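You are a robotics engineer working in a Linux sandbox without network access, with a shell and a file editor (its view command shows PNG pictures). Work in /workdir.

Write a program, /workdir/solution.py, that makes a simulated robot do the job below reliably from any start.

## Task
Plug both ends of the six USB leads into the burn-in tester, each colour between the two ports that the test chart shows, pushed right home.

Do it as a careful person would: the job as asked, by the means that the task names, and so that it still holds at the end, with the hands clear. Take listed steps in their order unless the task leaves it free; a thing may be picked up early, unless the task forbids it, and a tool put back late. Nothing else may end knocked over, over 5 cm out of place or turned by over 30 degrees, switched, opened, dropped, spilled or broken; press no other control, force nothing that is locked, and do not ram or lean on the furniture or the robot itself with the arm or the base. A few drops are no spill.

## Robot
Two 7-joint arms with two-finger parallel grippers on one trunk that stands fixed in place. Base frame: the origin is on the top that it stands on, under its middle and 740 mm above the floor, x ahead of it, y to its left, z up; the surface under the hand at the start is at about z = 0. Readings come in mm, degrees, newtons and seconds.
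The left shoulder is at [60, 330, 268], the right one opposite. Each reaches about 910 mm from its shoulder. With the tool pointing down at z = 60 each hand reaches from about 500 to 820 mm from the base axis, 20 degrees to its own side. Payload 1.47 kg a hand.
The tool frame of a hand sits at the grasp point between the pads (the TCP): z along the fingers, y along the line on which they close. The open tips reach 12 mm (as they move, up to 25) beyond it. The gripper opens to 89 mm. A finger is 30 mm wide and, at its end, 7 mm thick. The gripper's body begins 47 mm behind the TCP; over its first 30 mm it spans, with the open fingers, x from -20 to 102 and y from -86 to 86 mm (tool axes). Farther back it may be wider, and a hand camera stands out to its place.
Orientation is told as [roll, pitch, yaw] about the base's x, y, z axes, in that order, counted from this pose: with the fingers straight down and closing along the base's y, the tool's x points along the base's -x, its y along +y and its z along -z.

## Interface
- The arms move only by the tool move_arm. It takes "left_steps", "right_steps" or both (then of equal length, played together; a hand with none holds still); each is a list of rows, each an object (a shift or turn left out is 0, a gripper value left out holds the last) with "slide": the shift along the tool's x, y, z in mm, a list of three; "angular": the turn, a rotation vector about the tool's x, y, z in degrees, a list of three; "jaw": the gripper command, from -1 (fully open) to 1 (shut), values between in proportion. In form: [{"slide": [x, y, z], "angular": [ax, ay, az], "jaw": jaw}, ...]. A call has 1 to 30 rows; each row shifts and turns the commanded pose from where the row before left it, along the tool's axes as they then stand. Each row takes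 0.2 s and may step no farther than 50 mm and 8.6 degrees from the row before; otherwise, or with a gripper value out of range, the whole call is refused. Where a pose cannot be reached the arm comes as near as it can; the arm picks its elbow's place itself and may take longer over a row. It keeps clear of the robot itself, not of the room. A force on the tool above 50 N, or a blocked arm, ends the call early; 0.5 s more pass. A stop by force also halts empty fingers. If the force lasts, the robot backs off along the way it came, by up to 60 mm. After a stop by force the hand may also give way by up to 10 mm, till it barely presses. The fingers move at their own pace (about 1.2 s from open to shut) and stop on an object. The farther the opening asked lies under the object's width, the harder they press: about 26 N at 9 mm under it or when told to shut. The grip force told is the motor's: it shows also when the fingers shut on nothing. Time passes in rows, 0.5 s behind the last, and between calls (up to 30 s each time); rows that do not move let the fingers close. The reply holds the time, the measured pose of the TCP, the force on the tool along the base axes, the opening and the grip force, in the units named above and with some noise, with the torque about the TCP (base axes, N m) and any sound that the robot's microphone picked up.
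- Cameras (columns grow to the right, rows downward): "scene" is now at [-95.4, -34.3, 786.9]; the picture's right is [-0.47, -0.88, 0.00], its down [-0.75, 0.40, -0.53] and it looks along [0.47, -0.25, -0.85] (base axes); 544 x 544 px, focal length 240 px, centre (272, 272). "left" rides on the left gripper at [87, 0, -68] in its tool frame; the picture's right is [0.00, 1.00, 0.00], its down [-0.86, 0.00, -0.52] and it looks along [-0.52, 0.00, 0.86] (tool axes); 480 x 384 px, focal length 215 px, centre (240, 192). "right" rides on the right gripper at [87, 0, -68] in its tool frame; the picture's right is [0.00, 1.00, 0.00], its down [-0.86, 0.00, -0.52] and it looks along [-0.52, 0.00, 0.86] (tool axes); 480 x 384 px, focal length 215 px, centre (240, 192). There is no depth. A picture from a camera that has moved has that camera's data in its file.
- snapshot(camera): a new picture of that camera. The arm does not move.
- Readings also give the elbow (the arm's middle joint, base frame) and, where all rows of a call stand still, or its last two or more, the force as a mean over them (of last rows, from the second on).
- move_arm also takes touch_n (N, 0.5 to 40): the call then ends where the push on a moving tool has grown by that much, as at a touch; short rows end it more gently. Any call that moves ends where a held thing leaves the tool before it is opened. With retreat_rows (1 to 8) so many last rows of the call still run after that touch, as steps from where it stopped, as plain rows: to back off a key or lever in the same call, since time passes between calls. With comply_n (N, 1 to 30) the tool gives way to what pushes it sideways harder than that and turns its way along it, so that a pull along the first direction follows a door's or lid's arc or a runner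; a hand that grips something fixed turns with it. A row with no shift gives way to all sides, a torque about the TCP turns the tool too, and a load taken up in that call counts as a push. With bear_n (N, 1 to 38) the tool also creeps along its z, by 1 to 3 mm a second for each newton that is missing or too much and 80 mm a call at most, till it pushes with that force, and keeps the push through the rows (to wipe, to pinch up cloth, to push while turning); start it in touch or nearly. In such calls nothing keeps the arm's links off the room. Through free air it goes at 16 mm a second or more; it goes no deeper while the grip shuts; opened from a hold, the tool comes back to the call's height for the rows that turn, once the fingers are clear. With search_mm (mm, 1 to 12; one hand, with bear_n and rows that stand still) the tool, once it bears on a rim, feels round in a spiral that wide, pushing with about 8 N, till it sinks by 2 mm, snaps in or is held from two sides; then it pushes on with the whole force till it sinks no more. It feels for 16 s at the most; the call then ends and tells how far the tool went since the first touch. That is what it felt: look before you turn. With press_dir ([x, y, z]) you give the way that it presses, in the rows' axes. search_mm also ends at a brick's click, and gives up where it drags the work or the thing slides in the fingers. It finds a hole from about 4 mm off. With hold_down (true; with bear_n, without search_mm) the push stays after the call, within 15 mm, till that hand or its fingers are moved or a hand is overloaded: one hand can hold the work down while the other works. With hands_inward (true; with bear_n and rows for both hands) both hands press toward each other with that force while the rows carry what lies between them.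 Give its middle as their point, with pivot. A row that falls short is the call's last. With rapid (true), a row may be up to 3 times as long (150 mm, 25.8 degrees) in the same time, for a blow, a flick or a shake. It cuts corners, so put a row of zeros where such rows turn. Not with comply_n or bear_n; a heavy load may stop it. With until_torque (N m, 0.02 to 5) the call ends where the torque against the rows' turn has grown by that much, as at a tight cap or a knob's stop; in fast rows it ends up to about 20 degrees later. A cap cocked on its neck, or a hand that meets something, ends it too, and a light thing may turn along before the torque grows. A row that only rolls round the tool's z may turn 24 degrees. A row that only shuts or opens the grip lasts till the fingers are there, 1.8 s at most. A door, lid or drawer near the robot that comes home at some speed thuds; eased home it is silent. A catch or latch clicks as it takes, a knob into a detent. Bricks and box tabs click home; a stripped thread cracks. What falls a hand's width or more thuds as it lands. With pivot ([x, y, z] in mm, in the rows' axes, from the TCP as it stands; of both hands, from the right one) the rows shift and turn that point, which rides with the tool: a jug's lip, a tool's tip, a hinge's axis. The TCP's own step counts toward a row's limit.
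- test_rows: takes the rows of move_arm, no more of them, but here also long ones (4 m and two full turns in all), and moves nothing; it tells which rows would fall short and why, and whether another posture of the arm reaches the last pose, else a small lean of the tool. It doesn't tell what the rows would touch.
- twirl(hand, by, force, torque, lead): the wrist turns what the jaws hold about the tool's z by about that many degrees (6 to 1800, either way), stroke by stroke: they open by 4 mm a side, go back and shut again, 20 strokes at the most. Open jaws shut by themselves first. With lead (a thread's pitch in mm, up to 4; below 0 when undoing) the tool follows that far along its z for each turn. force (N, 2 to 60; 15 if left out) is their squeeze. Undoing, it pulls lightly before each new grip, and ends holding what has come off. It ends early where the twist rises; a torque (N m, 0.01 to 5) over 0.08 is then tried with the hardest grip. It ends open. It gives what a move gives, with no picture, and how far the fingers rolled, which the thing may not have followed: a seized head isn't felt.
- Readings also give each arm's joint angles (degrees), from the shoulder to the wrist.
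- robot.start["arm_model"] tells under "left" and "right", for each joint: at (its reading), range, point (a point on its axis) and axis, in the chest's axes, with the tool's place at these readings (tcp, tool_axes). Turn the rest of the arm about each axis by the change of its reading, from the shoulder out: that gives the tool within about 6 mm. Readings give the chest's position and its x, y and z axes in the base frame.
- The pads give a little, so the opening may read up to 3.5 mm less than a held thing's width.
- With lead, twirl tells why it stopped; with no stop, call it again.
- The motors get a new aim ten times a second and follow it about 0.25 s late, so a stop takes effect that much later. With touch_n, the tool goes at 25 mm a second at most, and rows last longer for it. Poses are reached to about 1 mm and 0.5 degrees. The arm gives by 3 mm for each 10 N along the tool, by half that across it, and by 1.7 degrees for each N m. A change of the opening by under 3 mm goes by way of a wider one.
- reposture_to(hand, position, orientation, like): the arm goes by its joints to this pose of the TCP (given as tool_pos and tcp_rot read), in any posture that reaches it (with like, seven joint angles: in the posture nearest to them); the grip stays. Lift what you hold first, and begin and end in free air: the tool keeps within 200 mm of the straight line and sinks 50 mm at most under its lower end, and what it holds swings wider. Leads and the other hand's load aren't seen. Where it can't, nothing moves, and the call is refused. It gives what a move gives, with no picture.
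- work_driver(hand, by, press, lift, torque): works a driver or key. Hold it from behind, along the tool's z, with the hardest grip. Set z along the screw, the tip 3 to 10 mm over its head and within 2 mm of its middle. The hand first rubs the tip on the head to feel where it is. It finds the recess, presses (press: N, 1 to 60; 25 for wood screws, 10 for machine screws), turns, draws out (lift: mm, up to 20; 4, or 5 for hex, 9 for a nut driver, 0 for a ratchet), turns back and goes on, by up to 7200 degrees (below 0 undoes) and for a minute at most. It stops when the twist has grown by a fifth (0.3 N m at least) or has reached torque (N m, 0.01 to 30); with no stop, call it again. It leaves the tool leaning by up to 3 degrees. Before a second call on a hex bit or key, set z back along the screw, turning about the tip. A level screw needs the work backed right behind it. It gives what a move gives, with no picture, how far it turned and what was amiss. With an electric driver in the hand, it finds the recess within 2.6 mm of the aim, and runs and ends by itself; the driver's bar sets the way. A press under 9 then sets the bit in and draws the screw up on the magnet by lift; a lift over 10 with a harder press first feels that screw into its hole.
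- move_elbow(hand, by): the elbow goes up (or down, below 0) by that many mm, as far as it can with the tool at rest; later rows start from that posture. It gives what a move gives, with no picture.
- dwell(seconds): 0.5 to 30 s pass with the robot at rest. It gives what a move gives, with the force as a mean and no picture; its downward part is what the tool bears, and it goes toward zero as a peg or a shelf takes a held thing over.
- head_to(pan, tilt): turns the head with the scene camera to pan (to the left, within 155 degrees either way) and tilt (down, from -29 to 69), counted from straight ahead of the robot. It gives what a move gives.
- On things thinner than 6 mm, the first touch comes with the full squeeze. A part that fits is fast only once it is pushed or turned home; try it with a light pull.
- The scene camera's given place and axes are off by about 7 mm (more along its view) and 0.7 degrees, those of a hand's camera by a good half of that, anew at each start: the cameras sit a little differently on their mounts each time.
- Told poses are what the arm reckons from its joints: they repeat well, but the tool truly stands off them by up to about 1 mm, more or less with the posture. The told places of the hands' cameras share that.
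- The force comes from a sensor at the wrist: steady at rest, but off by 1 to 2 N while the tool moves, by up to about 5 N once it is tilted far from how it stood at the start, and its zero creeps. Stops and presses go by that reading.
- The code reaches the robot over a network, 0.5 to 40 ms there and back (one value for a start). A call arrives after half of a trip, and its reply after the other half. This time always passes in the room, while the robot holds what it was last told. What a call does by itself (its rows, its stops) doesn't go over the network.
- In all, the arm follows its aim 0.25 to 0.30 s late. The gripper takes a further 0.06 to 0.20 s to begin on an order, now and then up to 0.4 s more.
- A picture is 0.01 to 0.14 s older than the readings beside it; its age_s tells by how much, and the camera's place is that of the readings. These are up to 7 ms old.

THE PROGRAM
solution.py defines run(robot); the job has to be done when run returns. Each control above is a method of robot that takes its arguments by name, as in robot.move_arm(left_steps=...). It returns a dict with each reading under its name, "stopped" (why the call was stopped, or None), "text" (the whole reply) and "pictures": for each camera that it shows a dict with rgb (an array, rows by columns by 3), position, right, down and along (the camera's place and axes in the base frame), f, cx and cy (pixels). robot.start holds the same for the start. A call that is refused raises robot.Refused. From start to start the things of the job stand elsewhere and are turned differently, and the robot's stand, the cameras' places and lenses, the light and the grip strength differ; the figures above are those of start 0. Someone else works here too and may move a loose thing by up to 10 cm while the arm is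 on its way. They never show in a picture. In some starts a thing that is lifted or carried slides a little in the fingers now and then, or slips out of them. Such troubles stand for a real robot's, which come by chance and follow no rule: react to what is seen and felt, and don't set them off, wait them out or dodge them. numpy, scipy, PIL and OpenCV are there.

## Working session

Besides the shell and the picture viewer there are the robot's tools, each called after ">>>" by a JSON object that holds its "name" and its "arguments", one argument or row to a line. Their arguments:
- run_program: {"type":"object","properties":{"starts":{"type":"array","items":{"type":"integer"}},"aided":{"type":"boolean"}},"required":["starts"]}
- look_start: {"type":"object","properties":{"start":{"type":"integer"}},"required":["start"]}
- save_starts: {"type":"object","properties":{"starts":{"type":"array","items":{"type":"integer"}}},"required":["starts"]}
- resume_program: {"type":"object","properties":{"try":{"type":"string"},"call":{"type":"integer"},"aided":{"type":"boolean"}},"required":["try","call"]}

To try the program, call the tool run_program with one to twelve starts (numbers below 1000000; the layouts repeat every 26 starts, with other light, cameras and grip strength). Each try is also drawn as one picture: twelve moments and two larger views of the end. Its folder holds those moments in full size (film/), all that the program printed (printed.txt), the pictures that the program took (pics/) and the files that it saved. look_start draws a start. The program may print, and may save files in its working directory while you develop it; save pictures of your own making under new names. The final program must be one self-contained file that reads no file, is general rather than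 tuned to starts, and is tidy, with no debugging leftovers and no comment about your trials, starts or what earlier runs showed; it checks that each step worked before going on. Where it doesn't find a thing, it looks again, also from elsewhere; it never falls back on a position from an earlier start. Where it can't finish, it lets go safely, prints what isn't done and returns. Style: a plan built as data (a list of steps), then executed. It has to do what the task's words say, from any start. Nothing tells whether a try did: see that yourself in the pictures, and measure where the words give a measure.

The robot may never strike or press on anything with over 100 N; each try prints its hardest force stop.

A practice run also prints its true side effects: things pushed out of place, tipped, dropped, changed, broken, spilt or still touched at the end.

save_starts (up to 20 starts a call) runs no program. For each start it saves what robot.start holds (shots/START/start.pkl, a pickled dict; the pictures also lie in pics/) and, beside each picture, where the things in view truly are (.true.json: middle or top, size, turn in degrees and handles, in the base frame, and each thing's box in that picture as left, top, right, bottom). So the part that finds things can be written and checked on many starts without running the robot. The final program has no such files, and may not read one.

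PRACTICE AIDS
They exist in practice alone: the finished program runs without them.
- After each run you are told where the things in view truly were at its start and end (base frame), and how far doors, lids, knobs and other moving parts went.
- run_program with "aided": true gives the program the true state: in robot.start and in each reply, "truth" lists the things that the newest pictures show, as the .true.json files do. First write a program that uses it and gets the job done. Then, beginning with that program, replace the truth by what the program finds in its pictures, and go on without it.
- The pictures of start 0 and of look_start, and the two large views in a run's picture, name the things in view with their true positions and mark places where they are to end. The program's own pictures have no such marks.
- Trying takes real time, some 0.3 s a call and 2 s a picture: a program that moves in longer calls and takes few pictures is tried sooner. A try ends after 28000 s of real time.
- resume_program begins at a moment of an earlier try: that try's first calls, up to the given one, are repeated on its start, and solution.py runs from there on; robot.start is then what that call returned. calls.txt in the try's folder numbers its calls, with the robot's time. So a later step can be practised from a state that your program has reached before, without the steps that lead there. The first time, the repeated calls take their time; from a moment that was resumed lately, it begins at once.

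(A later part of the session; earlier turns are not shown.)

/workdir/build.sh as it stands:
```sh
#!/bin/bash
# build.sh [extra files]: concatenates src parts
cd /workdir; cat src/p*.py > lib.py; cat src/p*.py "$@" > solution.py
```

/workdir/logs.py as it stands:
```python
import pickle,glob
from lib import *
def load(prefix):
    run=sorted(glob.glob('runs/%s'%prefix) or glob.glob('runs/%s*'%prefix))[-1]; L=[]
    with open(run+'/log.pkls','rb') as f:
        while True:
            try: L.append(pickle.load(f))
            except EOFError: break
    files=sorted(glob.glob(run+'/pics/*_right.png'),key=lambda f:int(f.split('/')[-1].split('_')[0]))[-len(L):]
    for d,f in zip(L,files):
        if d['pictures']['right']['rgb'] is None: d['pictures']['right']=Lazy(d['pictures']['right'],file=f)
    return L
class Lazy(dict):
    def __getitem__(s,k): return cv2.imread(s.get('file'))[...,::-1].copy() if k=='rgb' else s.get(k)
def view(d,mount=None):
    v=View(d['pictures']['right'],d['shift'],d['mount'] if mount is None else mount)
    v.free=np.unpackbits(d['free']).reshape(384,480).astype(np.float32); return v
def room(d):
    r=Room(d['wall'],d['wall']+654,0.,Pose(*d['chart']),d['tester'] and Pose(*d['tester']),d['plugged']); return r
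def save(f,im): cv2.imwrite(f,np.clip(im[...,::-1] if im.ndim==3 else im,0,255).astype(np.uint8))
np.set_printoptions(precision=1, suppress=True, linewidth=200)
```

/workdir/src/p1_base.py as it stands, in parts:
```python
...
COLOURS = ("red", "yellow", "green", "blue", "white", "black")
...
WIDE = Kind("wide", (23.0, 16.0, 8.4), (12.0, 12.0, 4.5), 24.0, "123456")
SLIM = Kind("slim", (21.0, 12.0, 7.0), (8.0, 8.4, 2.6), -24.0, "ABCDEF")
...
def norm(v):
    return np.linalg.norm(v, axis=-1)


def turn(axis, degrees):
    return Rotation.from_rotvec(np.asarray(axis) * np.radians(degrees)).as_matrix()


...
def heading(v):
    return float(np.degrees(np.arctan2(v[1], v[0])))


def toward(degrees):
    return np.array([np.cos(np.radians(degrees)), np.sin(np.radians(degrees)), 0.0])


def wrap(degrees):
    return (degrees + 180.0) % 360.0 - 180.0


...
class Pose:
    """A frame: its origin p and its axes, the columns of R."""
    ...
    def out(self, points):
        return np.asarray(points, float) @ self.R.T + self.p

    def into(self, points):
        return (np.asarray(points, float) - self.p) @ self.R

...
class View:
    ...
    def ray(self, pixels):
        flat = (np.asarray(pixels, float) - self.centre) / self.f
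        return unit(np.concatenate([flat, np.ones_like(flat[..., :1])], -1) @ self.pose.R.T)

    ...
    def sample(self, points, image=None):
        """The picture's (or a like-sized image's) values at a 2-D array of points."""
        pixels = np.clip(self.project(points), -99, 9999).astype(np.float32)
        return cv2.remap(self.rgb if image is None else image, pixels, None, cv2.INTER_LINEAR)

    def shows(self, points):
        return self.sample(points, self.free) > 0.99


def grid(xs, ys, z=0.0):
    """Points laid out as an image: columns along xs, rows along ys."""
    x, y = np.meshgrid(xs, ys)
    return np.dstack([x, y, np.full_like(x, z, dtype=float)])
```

View /workdir/tmp/a.png

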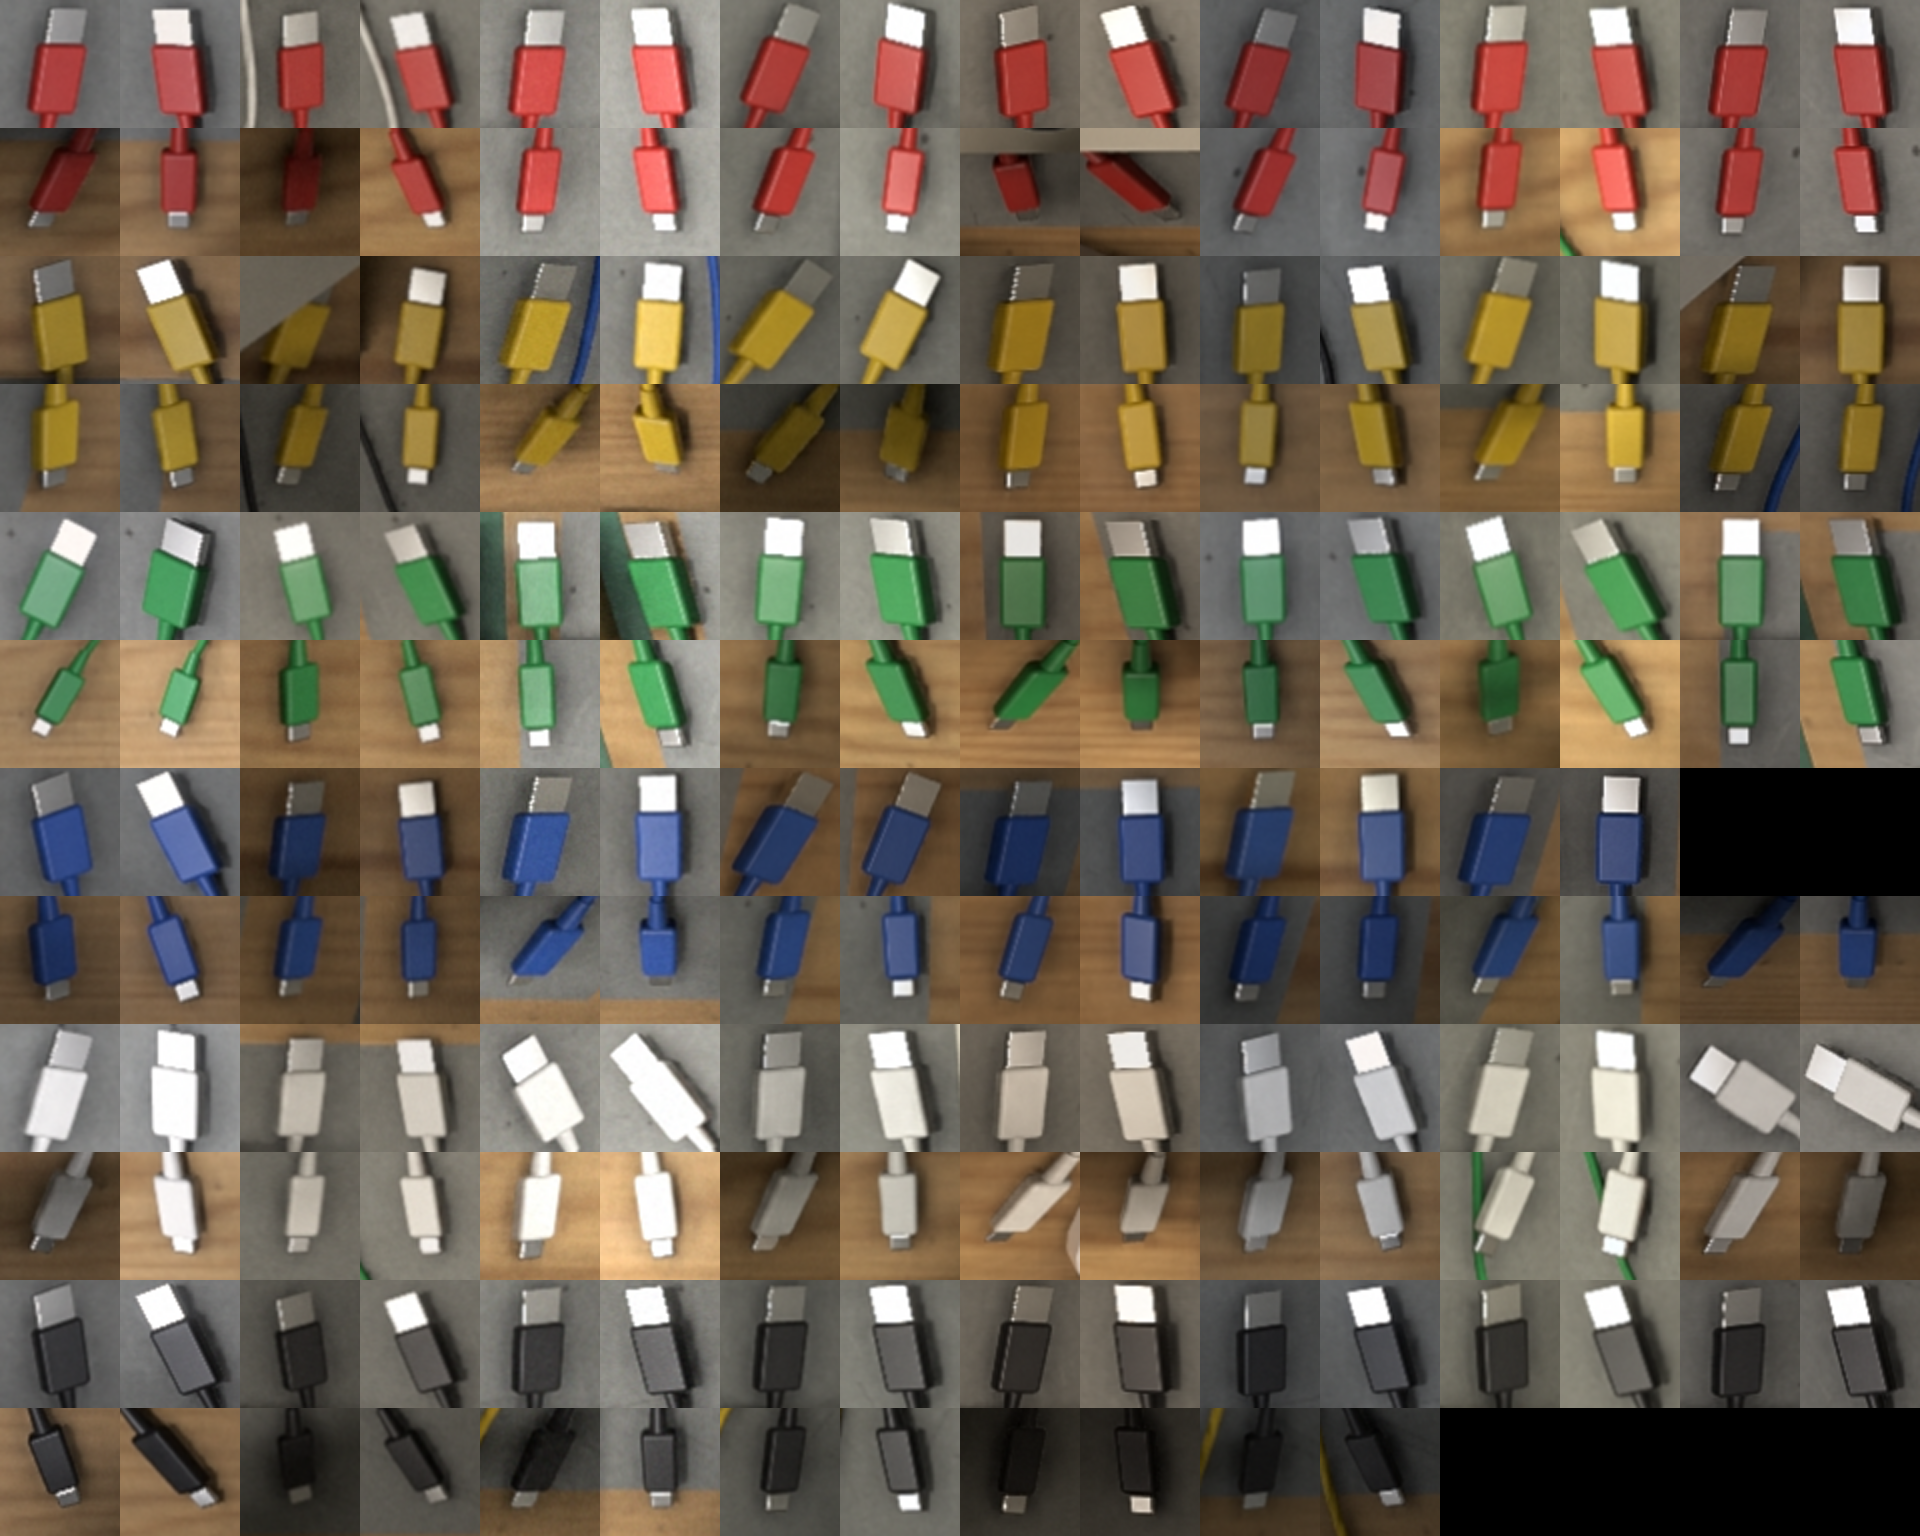

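```bash
cd /workdir && cat > src/p6_leads.py <<'EOF'
# ---------------------------------------------------------------- seeing the leads

def ramp(x, low, high):
    return np.clip((x - low) / (high - low), 0, 1)


def likeness(view, colour, tint, size):
    """How much each pixel looks like a lead of that colour, 0 to 1; `size` pixels is well over a plug's length."""
    rgb = cv2.GaussianBlur(view.rgb, (0, 0), 0.6)
    balanced = rgb / (1 + (tint - 1) * ramp(rgb.min(2, keepdims=True), 250, 215))
    light = balanced.max(2) + 8
    r, g, b = np.moveaxis(balanced / light[..., None], -1, 0)
    if colour in ("white", "black"):
        ground = cv2.medianBlur(view.rgb.astype(np.uint8), min(int(size) | 1, 151)) + 4.0
        tinted = np.maximum.reduce([r, g, b]) - np.minimum.reduce([r, g, b])
        if colour == "white":
            like = ramp((rgb[..., 2] + 4) / ground[..., 2], 1.1, 1.5) * ramp(tinted, 0.42, 0.2)
        else:
            like = ramp((rgb.max(2) + 4) / ground.max(2), 0.85, 0.58) * ramp(tinted, 0.45, 0.25)
    else:
        like = {"red": ramp(r - g - 0.7 * np.abs(g - b), 0.14, 0.42),
                "yellow": ramp(np.minimum(g - b - 1.3 * (r - g), 2 * (r - g) + 0.3), 0.04, 0.26) * ramp(r - b, 0.15, 0.35),
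                "green": ramp(g - np.maximum(r, b) - 0.4 * np.maximum(b - r, 0), 0.06, 0.24),
                "blue": ramp(b - np.maximum(r, g), 0.03, 0.3)}[colour]
    return (like * view.free).astype(np.float32)


def camera_tint(views, mat):
    """The colour cast of a camera, from the grey mat."""
    points = mat + grid(np.arange(-160, 161, 8.0), np.arange(-270, 271, 8.0))
    rgb = np.concatenate([view.sample(points)[view.shows(points)] for view in views]) + 1
    return np.median(rgb / rgb[:, 1:2], axis=0).astype(np.float32)


EOF
./build.sh; cat > t_like.py <<'EOF'
from logs import *
import sys
rows=[]
for s,k in ((4,1),(7,1),(1,5),(11,2)):
    L=[d for d in load('013_start%d'%s) if d['tag'].startswith('over')]; V=[view(d) for d in L]
    mat=np.array([Pose(*L[0]['chart']).p[0]-188,L[0]['wall']+347,0]); tint=camera_tint(V,mat); print(np.round(tint*100))
    v=V[k]; M=[likeness(v,c,tint,35) for c in COLOURS]
    a=sum(m[...,None]*c for m,c in zip(M,((255,0,0),(255,255,0),(0,255,0),(60,60,255))))
    rows.append(np.hstack([v.rgb,a,M[4][...,None]*(255,255,255),M[5][...,None]*(255,255,255)])[:340])
save('tmp/a.png',np.vstack(rows))
EOF
python3 t_like.py
```

```text
[108. 100.  88.]
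[103. 100.  89.]
[104. 100.  91.]
[103. 100.  94.]
```

View /workdir/tmp/a.png

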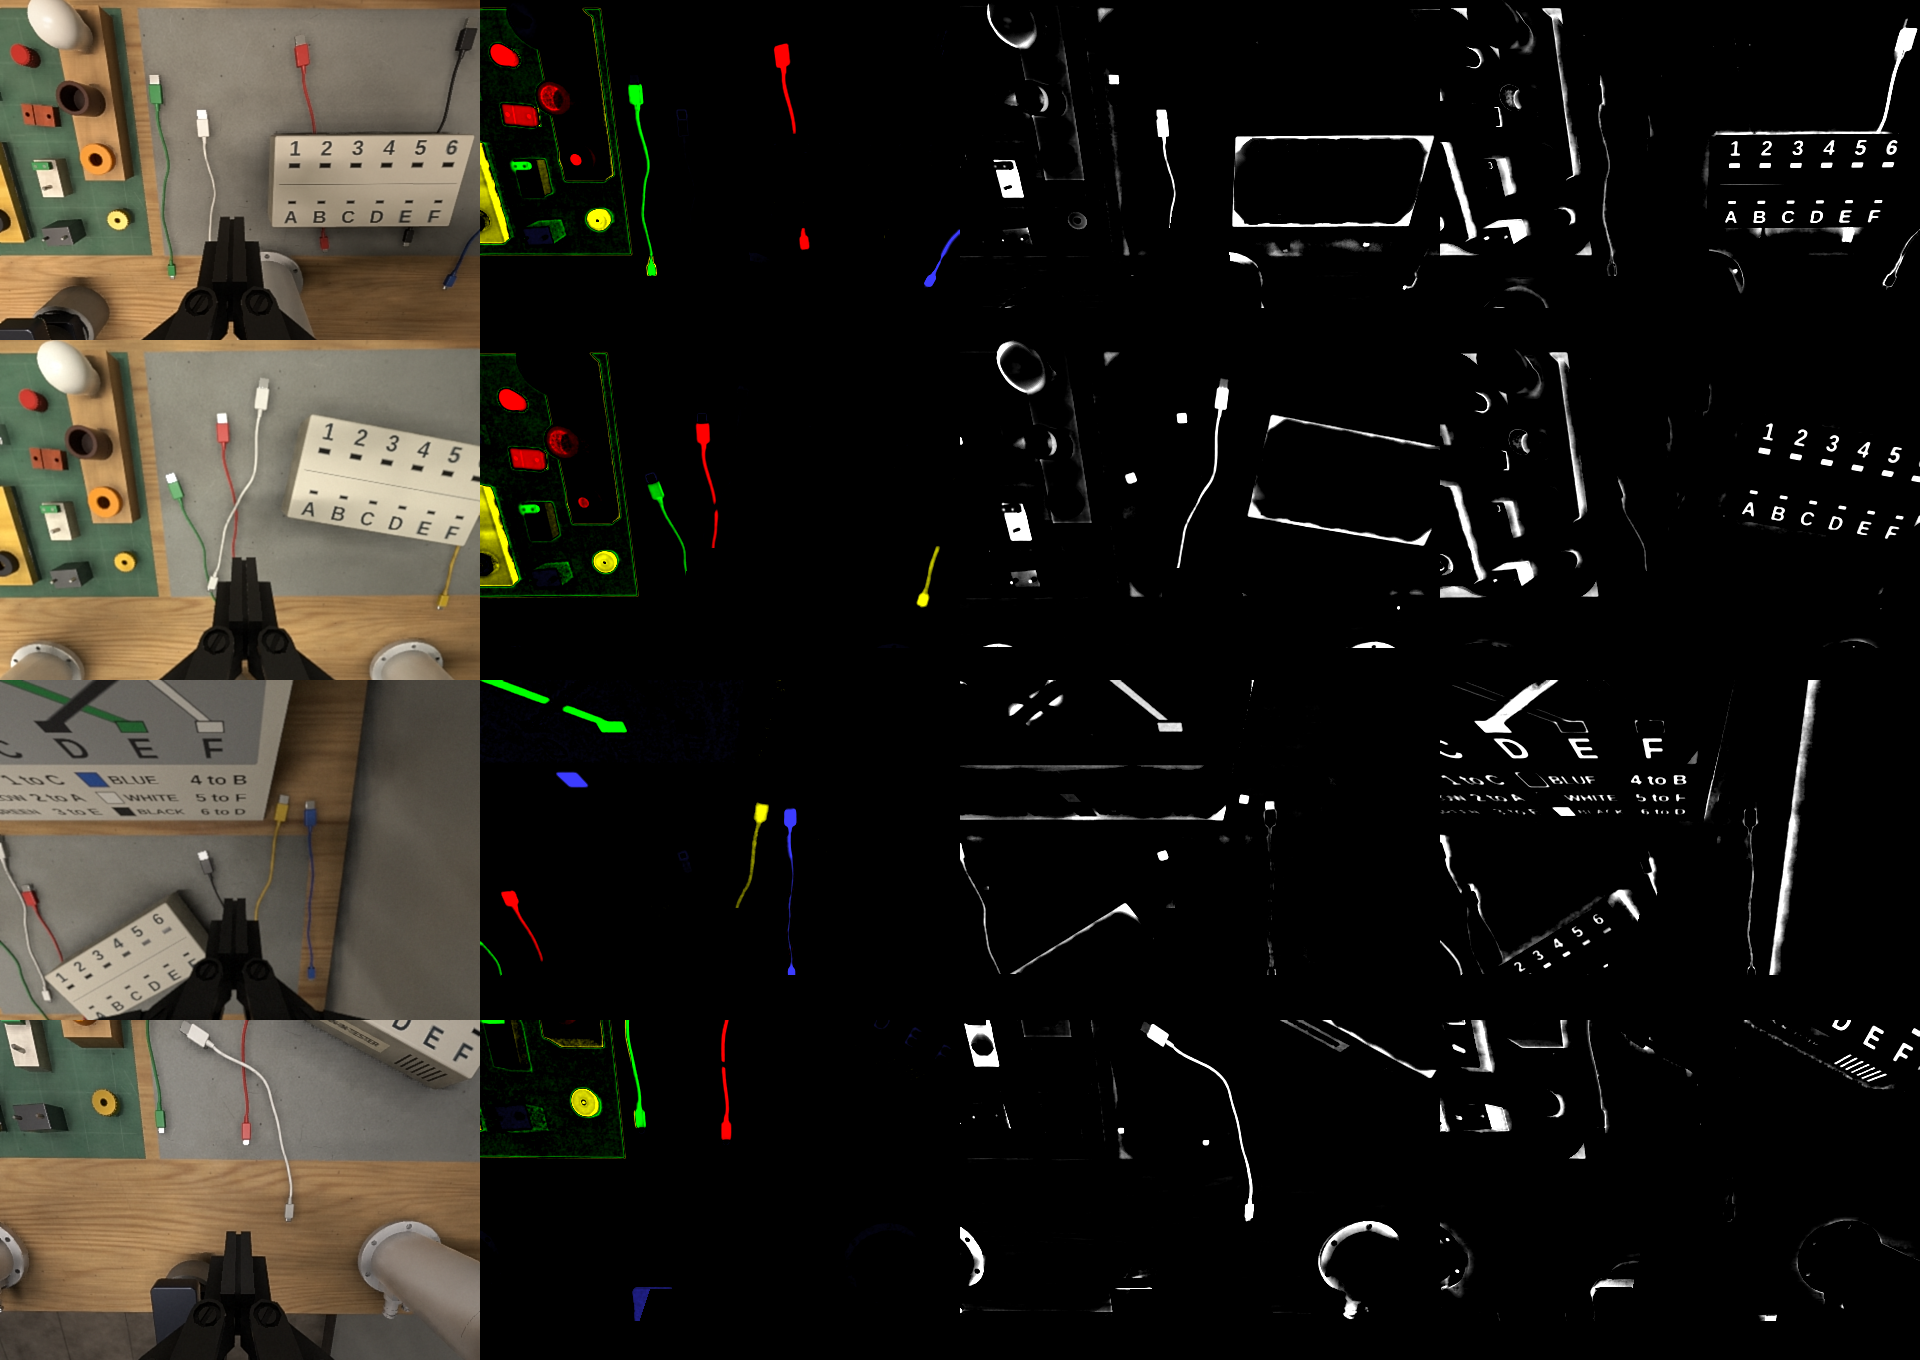

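```bash
cd /workdir && cat > src/p6_leads.py <<'EOF'
# ---------------------------------------------------------------- seeing the leads

def ramp(x, low, high):
    return np.clip((x - low) / (high - low), 0, 1)


def camera_tint(views, mat):
    """The colour cast of a camera, from the grey mat."""
    points = mat + grid(np.arange(-160, 161, 8.0), np.arange(-270, 271, 8.0))
    rgb = np.concatenate([view.sample(points)[view.shows(points)] for view in views]) + 1
    return np.median(rgb / rgb[:, 1:2], axis=0).astype(np.float32)


def bench_pixels(view, room):
    """1 where a picture shows the bench's top, 0 where the hand, the tester, the chart or the wall is before it."""
    rays = view.ray(grid(np.arange(view.rgb.shape[1]), np.arange(view.rgb.shape[0]))[..., :2]).astype(np.float32)
    hidden = (rays[..., 2] > -0.1) | (view.pose.p[1] - rays[..., 1] * view.pose.p[2] / np.minimum(rays[..., 2], -0.1) < room.wall_y + 8)
    for pose, low, high in ((room.tester, (-121.5, -61.5, -50), (121.5, 61.5, 1)), (room.chart, (-213, -4, -3), (213, 310, 1))):
        origin, local = pose.into(view.pose.p), rays @ pose.R + 1e-9
        a, b = (low - origin) / local, (high - origin) / local
        hidden |= np.maximum(np.minimum(a, b).max(2), 0) < np.maximum(a, b).min(2)
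    return view.free * ~hidden


def likeness(view, colour, tint, size):
    """How much each pixel looks like a lead of that colour, 0 to 1; `size` pixels is about a plug's length."""
    rgb = cv2.GaussianBlur(view.rgb, (0, 0), 0.6)
    rgb = rgb / (1 + (tint - 1) * ramp(rgb.min(2, keepdims=True), 250, 215))
    r, g, b = np.moveaxis(rgb / (rgb.max(2, keepdims=True) + 8), -1, 0)
    if colour == "red":
        like = ramp(r - g - 0.7 * np.abs(g - b), 0.14, 0.42)
    elif colour == "yellow":
        like = ramp(np.minimum(g - b - 1.3 * (r - g), 2 * (r - g) + 0.3), 0.04, 0.26) * ramp(r - b, 0.15, 0.35)
    elif colour == "green":
        like = ramp(g - np.maximum(r, b) - 0.4 * np.maximum(b - r, 0), 0.06, 0.24)
    elif colour == "blue":
        like = ramp(b - np.maximum(r, g), 0.03, 0.3)
    else:
        light, size = rgb[..., 1] + 4, int(size)
        weight = cv2.blur(view.bench, (3 * size, 3 * size))
        filled = np.where(view.bench > 0, light, cv2.blur(light * view.bench, (3 * size, 3 * size)) / (weight + 1e-6))
        plain = cv2.morphologyEx(light, cv2.MORPH_OPEN if colour == "white" else cv2.MORPH_CLOSE, np.ones((size, size)))
        ground = np.where(view.bench > 0, cv2.medianBlur(np.minimum(filled, 255).astype(np.uint8), 2 * size + 1) + 0.5, plain)
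        tinted = np.maximum.reduce([r - b, 2 * (b - r), 2 * (g - r), 1.5 * (r - g)])
        like = ramp(tinted, 0.45, 0.22) * ramp(light / ground, *((1.08, 1.4) if colour == "white" else (0.9, 0.62)))
    return (like * view.free).astype(np.float32)


@dataclass
class Lead:
    """A loose lead as it lies: its cable from the slim to the wide plug, and the plugs' rough poses by kind."""
    colour: str
    path: np.ndarray
    plugs: dict
    shown: np.ndarray    # how well the colour shows along the path


def plug_pattern(kind, angle, step):
    """Weights that answer to a plug lying flat with that heading, and not to a mere cable or patch."""
    x, y, _ = np.moveaxis(grid(*[np.arange(-36, 36.1, step)] * 2) @ turn(Z, angle), -1, 0)
    length, width, _ = np.array(kind.body) / 2
    body = np.maximum(np.abs(x) - length, np.abs(y) - width)
    tail = np.maximum(np.abs(x + length + 9) - 9, np.abs(y) - 2.5)
    inside = ramp(body, 1, -1) + ramp(tail, 1, -1) * ramp(body, -1, 1)
    around = ramp(np.minimum(body, tail - 1), 1, 3) * ramp(np.minimum(body, tail), 9, 7) * (np.abs(y) > 4)
    return (inside / inside.sum() - around / around.sum()).astype(np.float32)


def find_lead(colour, like, seen, points):
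    """The lead in a map of its colour's likeness over bench points, or None. It may run on where nothing is seen."""
    step, (rows, columns) = points[0, 1, 0] - points[0, 0, 0], like.shape
    angles = np.arange(0, 360, 15)
    answers = {kind: np.stack([cv2.filter2D(like, -1, plug_pattern(kind, a, step)).ravel() for a in angles]) for kind in (SLIM, WIDE)}
    best = {kind: answer.max(0) for kind, answer in answers.items()}
    plug = np.maximum(best[SLIM], best[WIDE])
    cost = np.where(seen, 1.1 - np.minimum(2 * like, 0.8 + 0.2 * like), 0.4).ravel()
    index, hops = np.arange(like.size).reshape(like.shape)[2:-2, 2:-2].ravel(), []
    for down, right in ((0, 1), (1, 0), (1, 1), (1, -1), (1, 2), (1, -2), (2, 1), (2, -1)):
        other = index + down * columns + right
        hops.append((np.hypot(down, right) * step * (cost[index] + cost[other]) / 2, index, other))
    weights, first, second = map(np.concatenate, zip(*hops))
    graph, flat = sparse.csr_matrix((weights, (first, second)), (like.size, like.size)), points.reshape(-1, 3)
    peaks = np.flatnonzero((plug == ndimage.maximum_filter(plug.reshape(rows, columns), 15).ravel()) & (plug > 0.25))
    found = []
    for start in peaks[np.argsort(-plug[peaks])][:4]:
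        spent, before = dijkstra(graph, False, start, True, limit=160)
        before = np.where(before < 0, np.arange(like.size), before)
        length, back = norm(flat - flat[before]), before
        for _ in range(9):
            length, back = length + length[back], back[back]
        merit = plug[start] + np.where(seen.ravel(), plug, 0.1) - spent / 130 - np.maximum(np.abs(length - 272) - 12, 0) / 60
        trail = [int(np.argmax(merit))]
        while trail[-1] != start:
            trail.append(before[trail[-1]])
        found.append((merit.max(), trail))
    if not found or max(found)[0] < 0:
        return None
    trail = max(found)[1]
    if best[WIDE][trail[0]] - 0.7 * best[SLIM][trail[0]] > best[WIDE][trail[-1]] - 0.7 * best[SLIM][trail[-1]]:
        trail.reverse()
    path = ndimage.gaussian_filter1d(flat[trail], 2, axis=0, mode="nearest")
    plugs = {kind: Pose(flat[trail[end]], turn(Z, heading(path[end] - path[inner]))) for kind, end, inner in ((SLIM, 0, 9), (WIDE, -1, -10))}
    return Lead(colour, path, plugs, like.ravel()[trail])


def find_leads(views, colours, tint, room, mat):
    """The loose leads of some colours, from pictures of the whole bench."""
    points = grid(np.arange(-30, mat[0] + 340, 2.0), np.arange(room.wall_y, room.clutter_y + 90, 2.0), 4.0)
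    weights = [(view.sample(points, view.bench) > 0.99) * (300 / norm(points - view.pose.p)) ** 6 for view in views]
    total, leads = sum(weights), {}
    for colour in colours:
        like = sum(weight * view.sample(points, likeness(view, colour, tint, 22)) for view, weight in zip(views, weights))
        lead = find_lead(colour, (like / (total + 1e-3)).astype(np.float32), total > 0.01, points)
        if lead is not None:
            leads[colour] = lead
    return leads


EOF
./build.sh; cat > t_leads.py <<'EOF'
from logs import *
import sys,time
COL={'red':(255,0,0),'yellow':(255,255,0),'green':(0,255,0),'blue':(0,128,255),'white':(255,255,255),'black':(255,0,255)}
def show(V,leads,mat,R):
    pts=grid(np.arange(mat[0]+340,mat[0]-340,-1.6),np.arange(mat[1]+380,mat[1]-380,-1.6),4).transpose(1,0,2)
    W=[(v.sample(pts,v.bench)>0.99)*(300/norm(pts-v.pose.p))**6 for v in V]
    im=(sum(w[...,None]*v.sample(pts) for v,w in zip(V,W))/(sum(W)[...,None]+1e-3)).astype(np.uint8).copy()
    P=lambda p:np.int32(np.c_[(mat[1]+380-p[:,1])/1.6,(mat[0]+340-p[:,0])/1.6])
    for c,l in leads.items():
        for q in P(l.path[::5]): cv2.circle(im,q.tolist(),1,COL[c])
        for k,p in l.plugs.items(): cv2.circle(im,P(p.p[None])[0].tolist(),13 if k is WIDE else 8,COL[c])
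    return im
if __name__=='__main__':
  ims=[]
  for run in sorted(glob.glob('runs/'+sys.argv[1]+'*')):
    A=load(run[5:]); L=[d for d in A if d['tag'].startswith('over')][:6]; V=[view(d) for d in L]
    if not L: continue
    T={t['name']:t for d in A for t in d['truth'] or []}; R=room(L[0]); t=time.time()
    for v in V: v.bench=bench_pixels(v,R)
    mat=np.array([R.chart.p[0]-188,R.wall_y+347,0]); tint=camera_tint(V,mat)
    leads=find_leads(V,COLOURS,tint,R,mat); out=[]
    for c in COLOURS:
        for k in (WIDE,SLIM):
            g=T.get(f'{c} {k.name} plug')
            out.append('--' if c not in leads else '?' if not g else '%d/%d'%(norm(leads[c].plugs[k].p+toward(g['yaw']+(90 if k is WIDE else -90))*k.shell[0]/2-g['centre']),wrap(heading(leads[c].plugs[k].R[:,0])-g['yaw']-(90 if k is WIDE else -90))))
    print(run,round(time.time()-t,1),*out); ims.append(show(V,leads,mat,R))
  while len(ims)%4: ims.append(ims[0]*0)
  save('tmp/a.png',np.vstack([np.hstack([cv2.resize(i,(475,425)) for i in ims[i:i+4]]) for i in range(0,len(ims),4)]))
EOF
python3 t_leads.py 013
```

```text
runs/013_start0 3.8 1/0 1/0 1/-1 2/-1 1/0 1/0 0/0 1/-2 3/0 2/-3 2/-8 118/-19
runs/013_start1 3.6 1/0 1/-8 0/-2 1/1 2/0 2/0 1/-6 0/-1 1/-1 3/-1 59/11 0/2
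runs/013_start10 3.5 2/-2 1/-1 1/3 1/-1 2/-4 1/-6 1/0 1/0 1/0 1/-3 1/-6 2/2
runs/013_start11 3.7 1/-1 1/-1 0/0 0/-4 1/-1 1/-2 1/2 1/-3 4/-2 1/0 204/153 ?
runs/013_start2 4.0 0/-1 2/-3 1/-1 2/-2 1/2 1/-5 1/-1 1/-1 1/0 2/-3 2/-6 1/2
runs/013_start3 3.7 1/-3 1/-4 1/-2 3/0 1/2 2/-4 1/-3 1/1 2/-5 0/-2 117/-177 301/-100
runs/013_start4 3.5 1/1 1/1 2/-3 1/1 1/1 1/1 1/0 1/-1 2/-2 2/-3 5/-14 7/2
runs/013_start5 3.5 1/-2 1/-1 1/-4 1/0 1/-2 0/-2 2/-2 2/-2 1/-2 2/0 4/-10 1/-3
runs/013_start7 3.6 1/-2 0/-2 2/-4 1/0 2/-1 2/-2 1/-2 0/-2 1/0 3/0 270/-174 123/-24
runs/013_start8 3.5 1/1 1/0 1/-2 1/1 1/-1 0/-4 0/0 0/-1 0/2 1/-1 93/-8 2/-8
runs/013_start9 3.5 0/0 1/0 1/-2 2/-3 1/0 3/-2 1/0 1/-1 0/-3 1/1 1/-6 1/1
```

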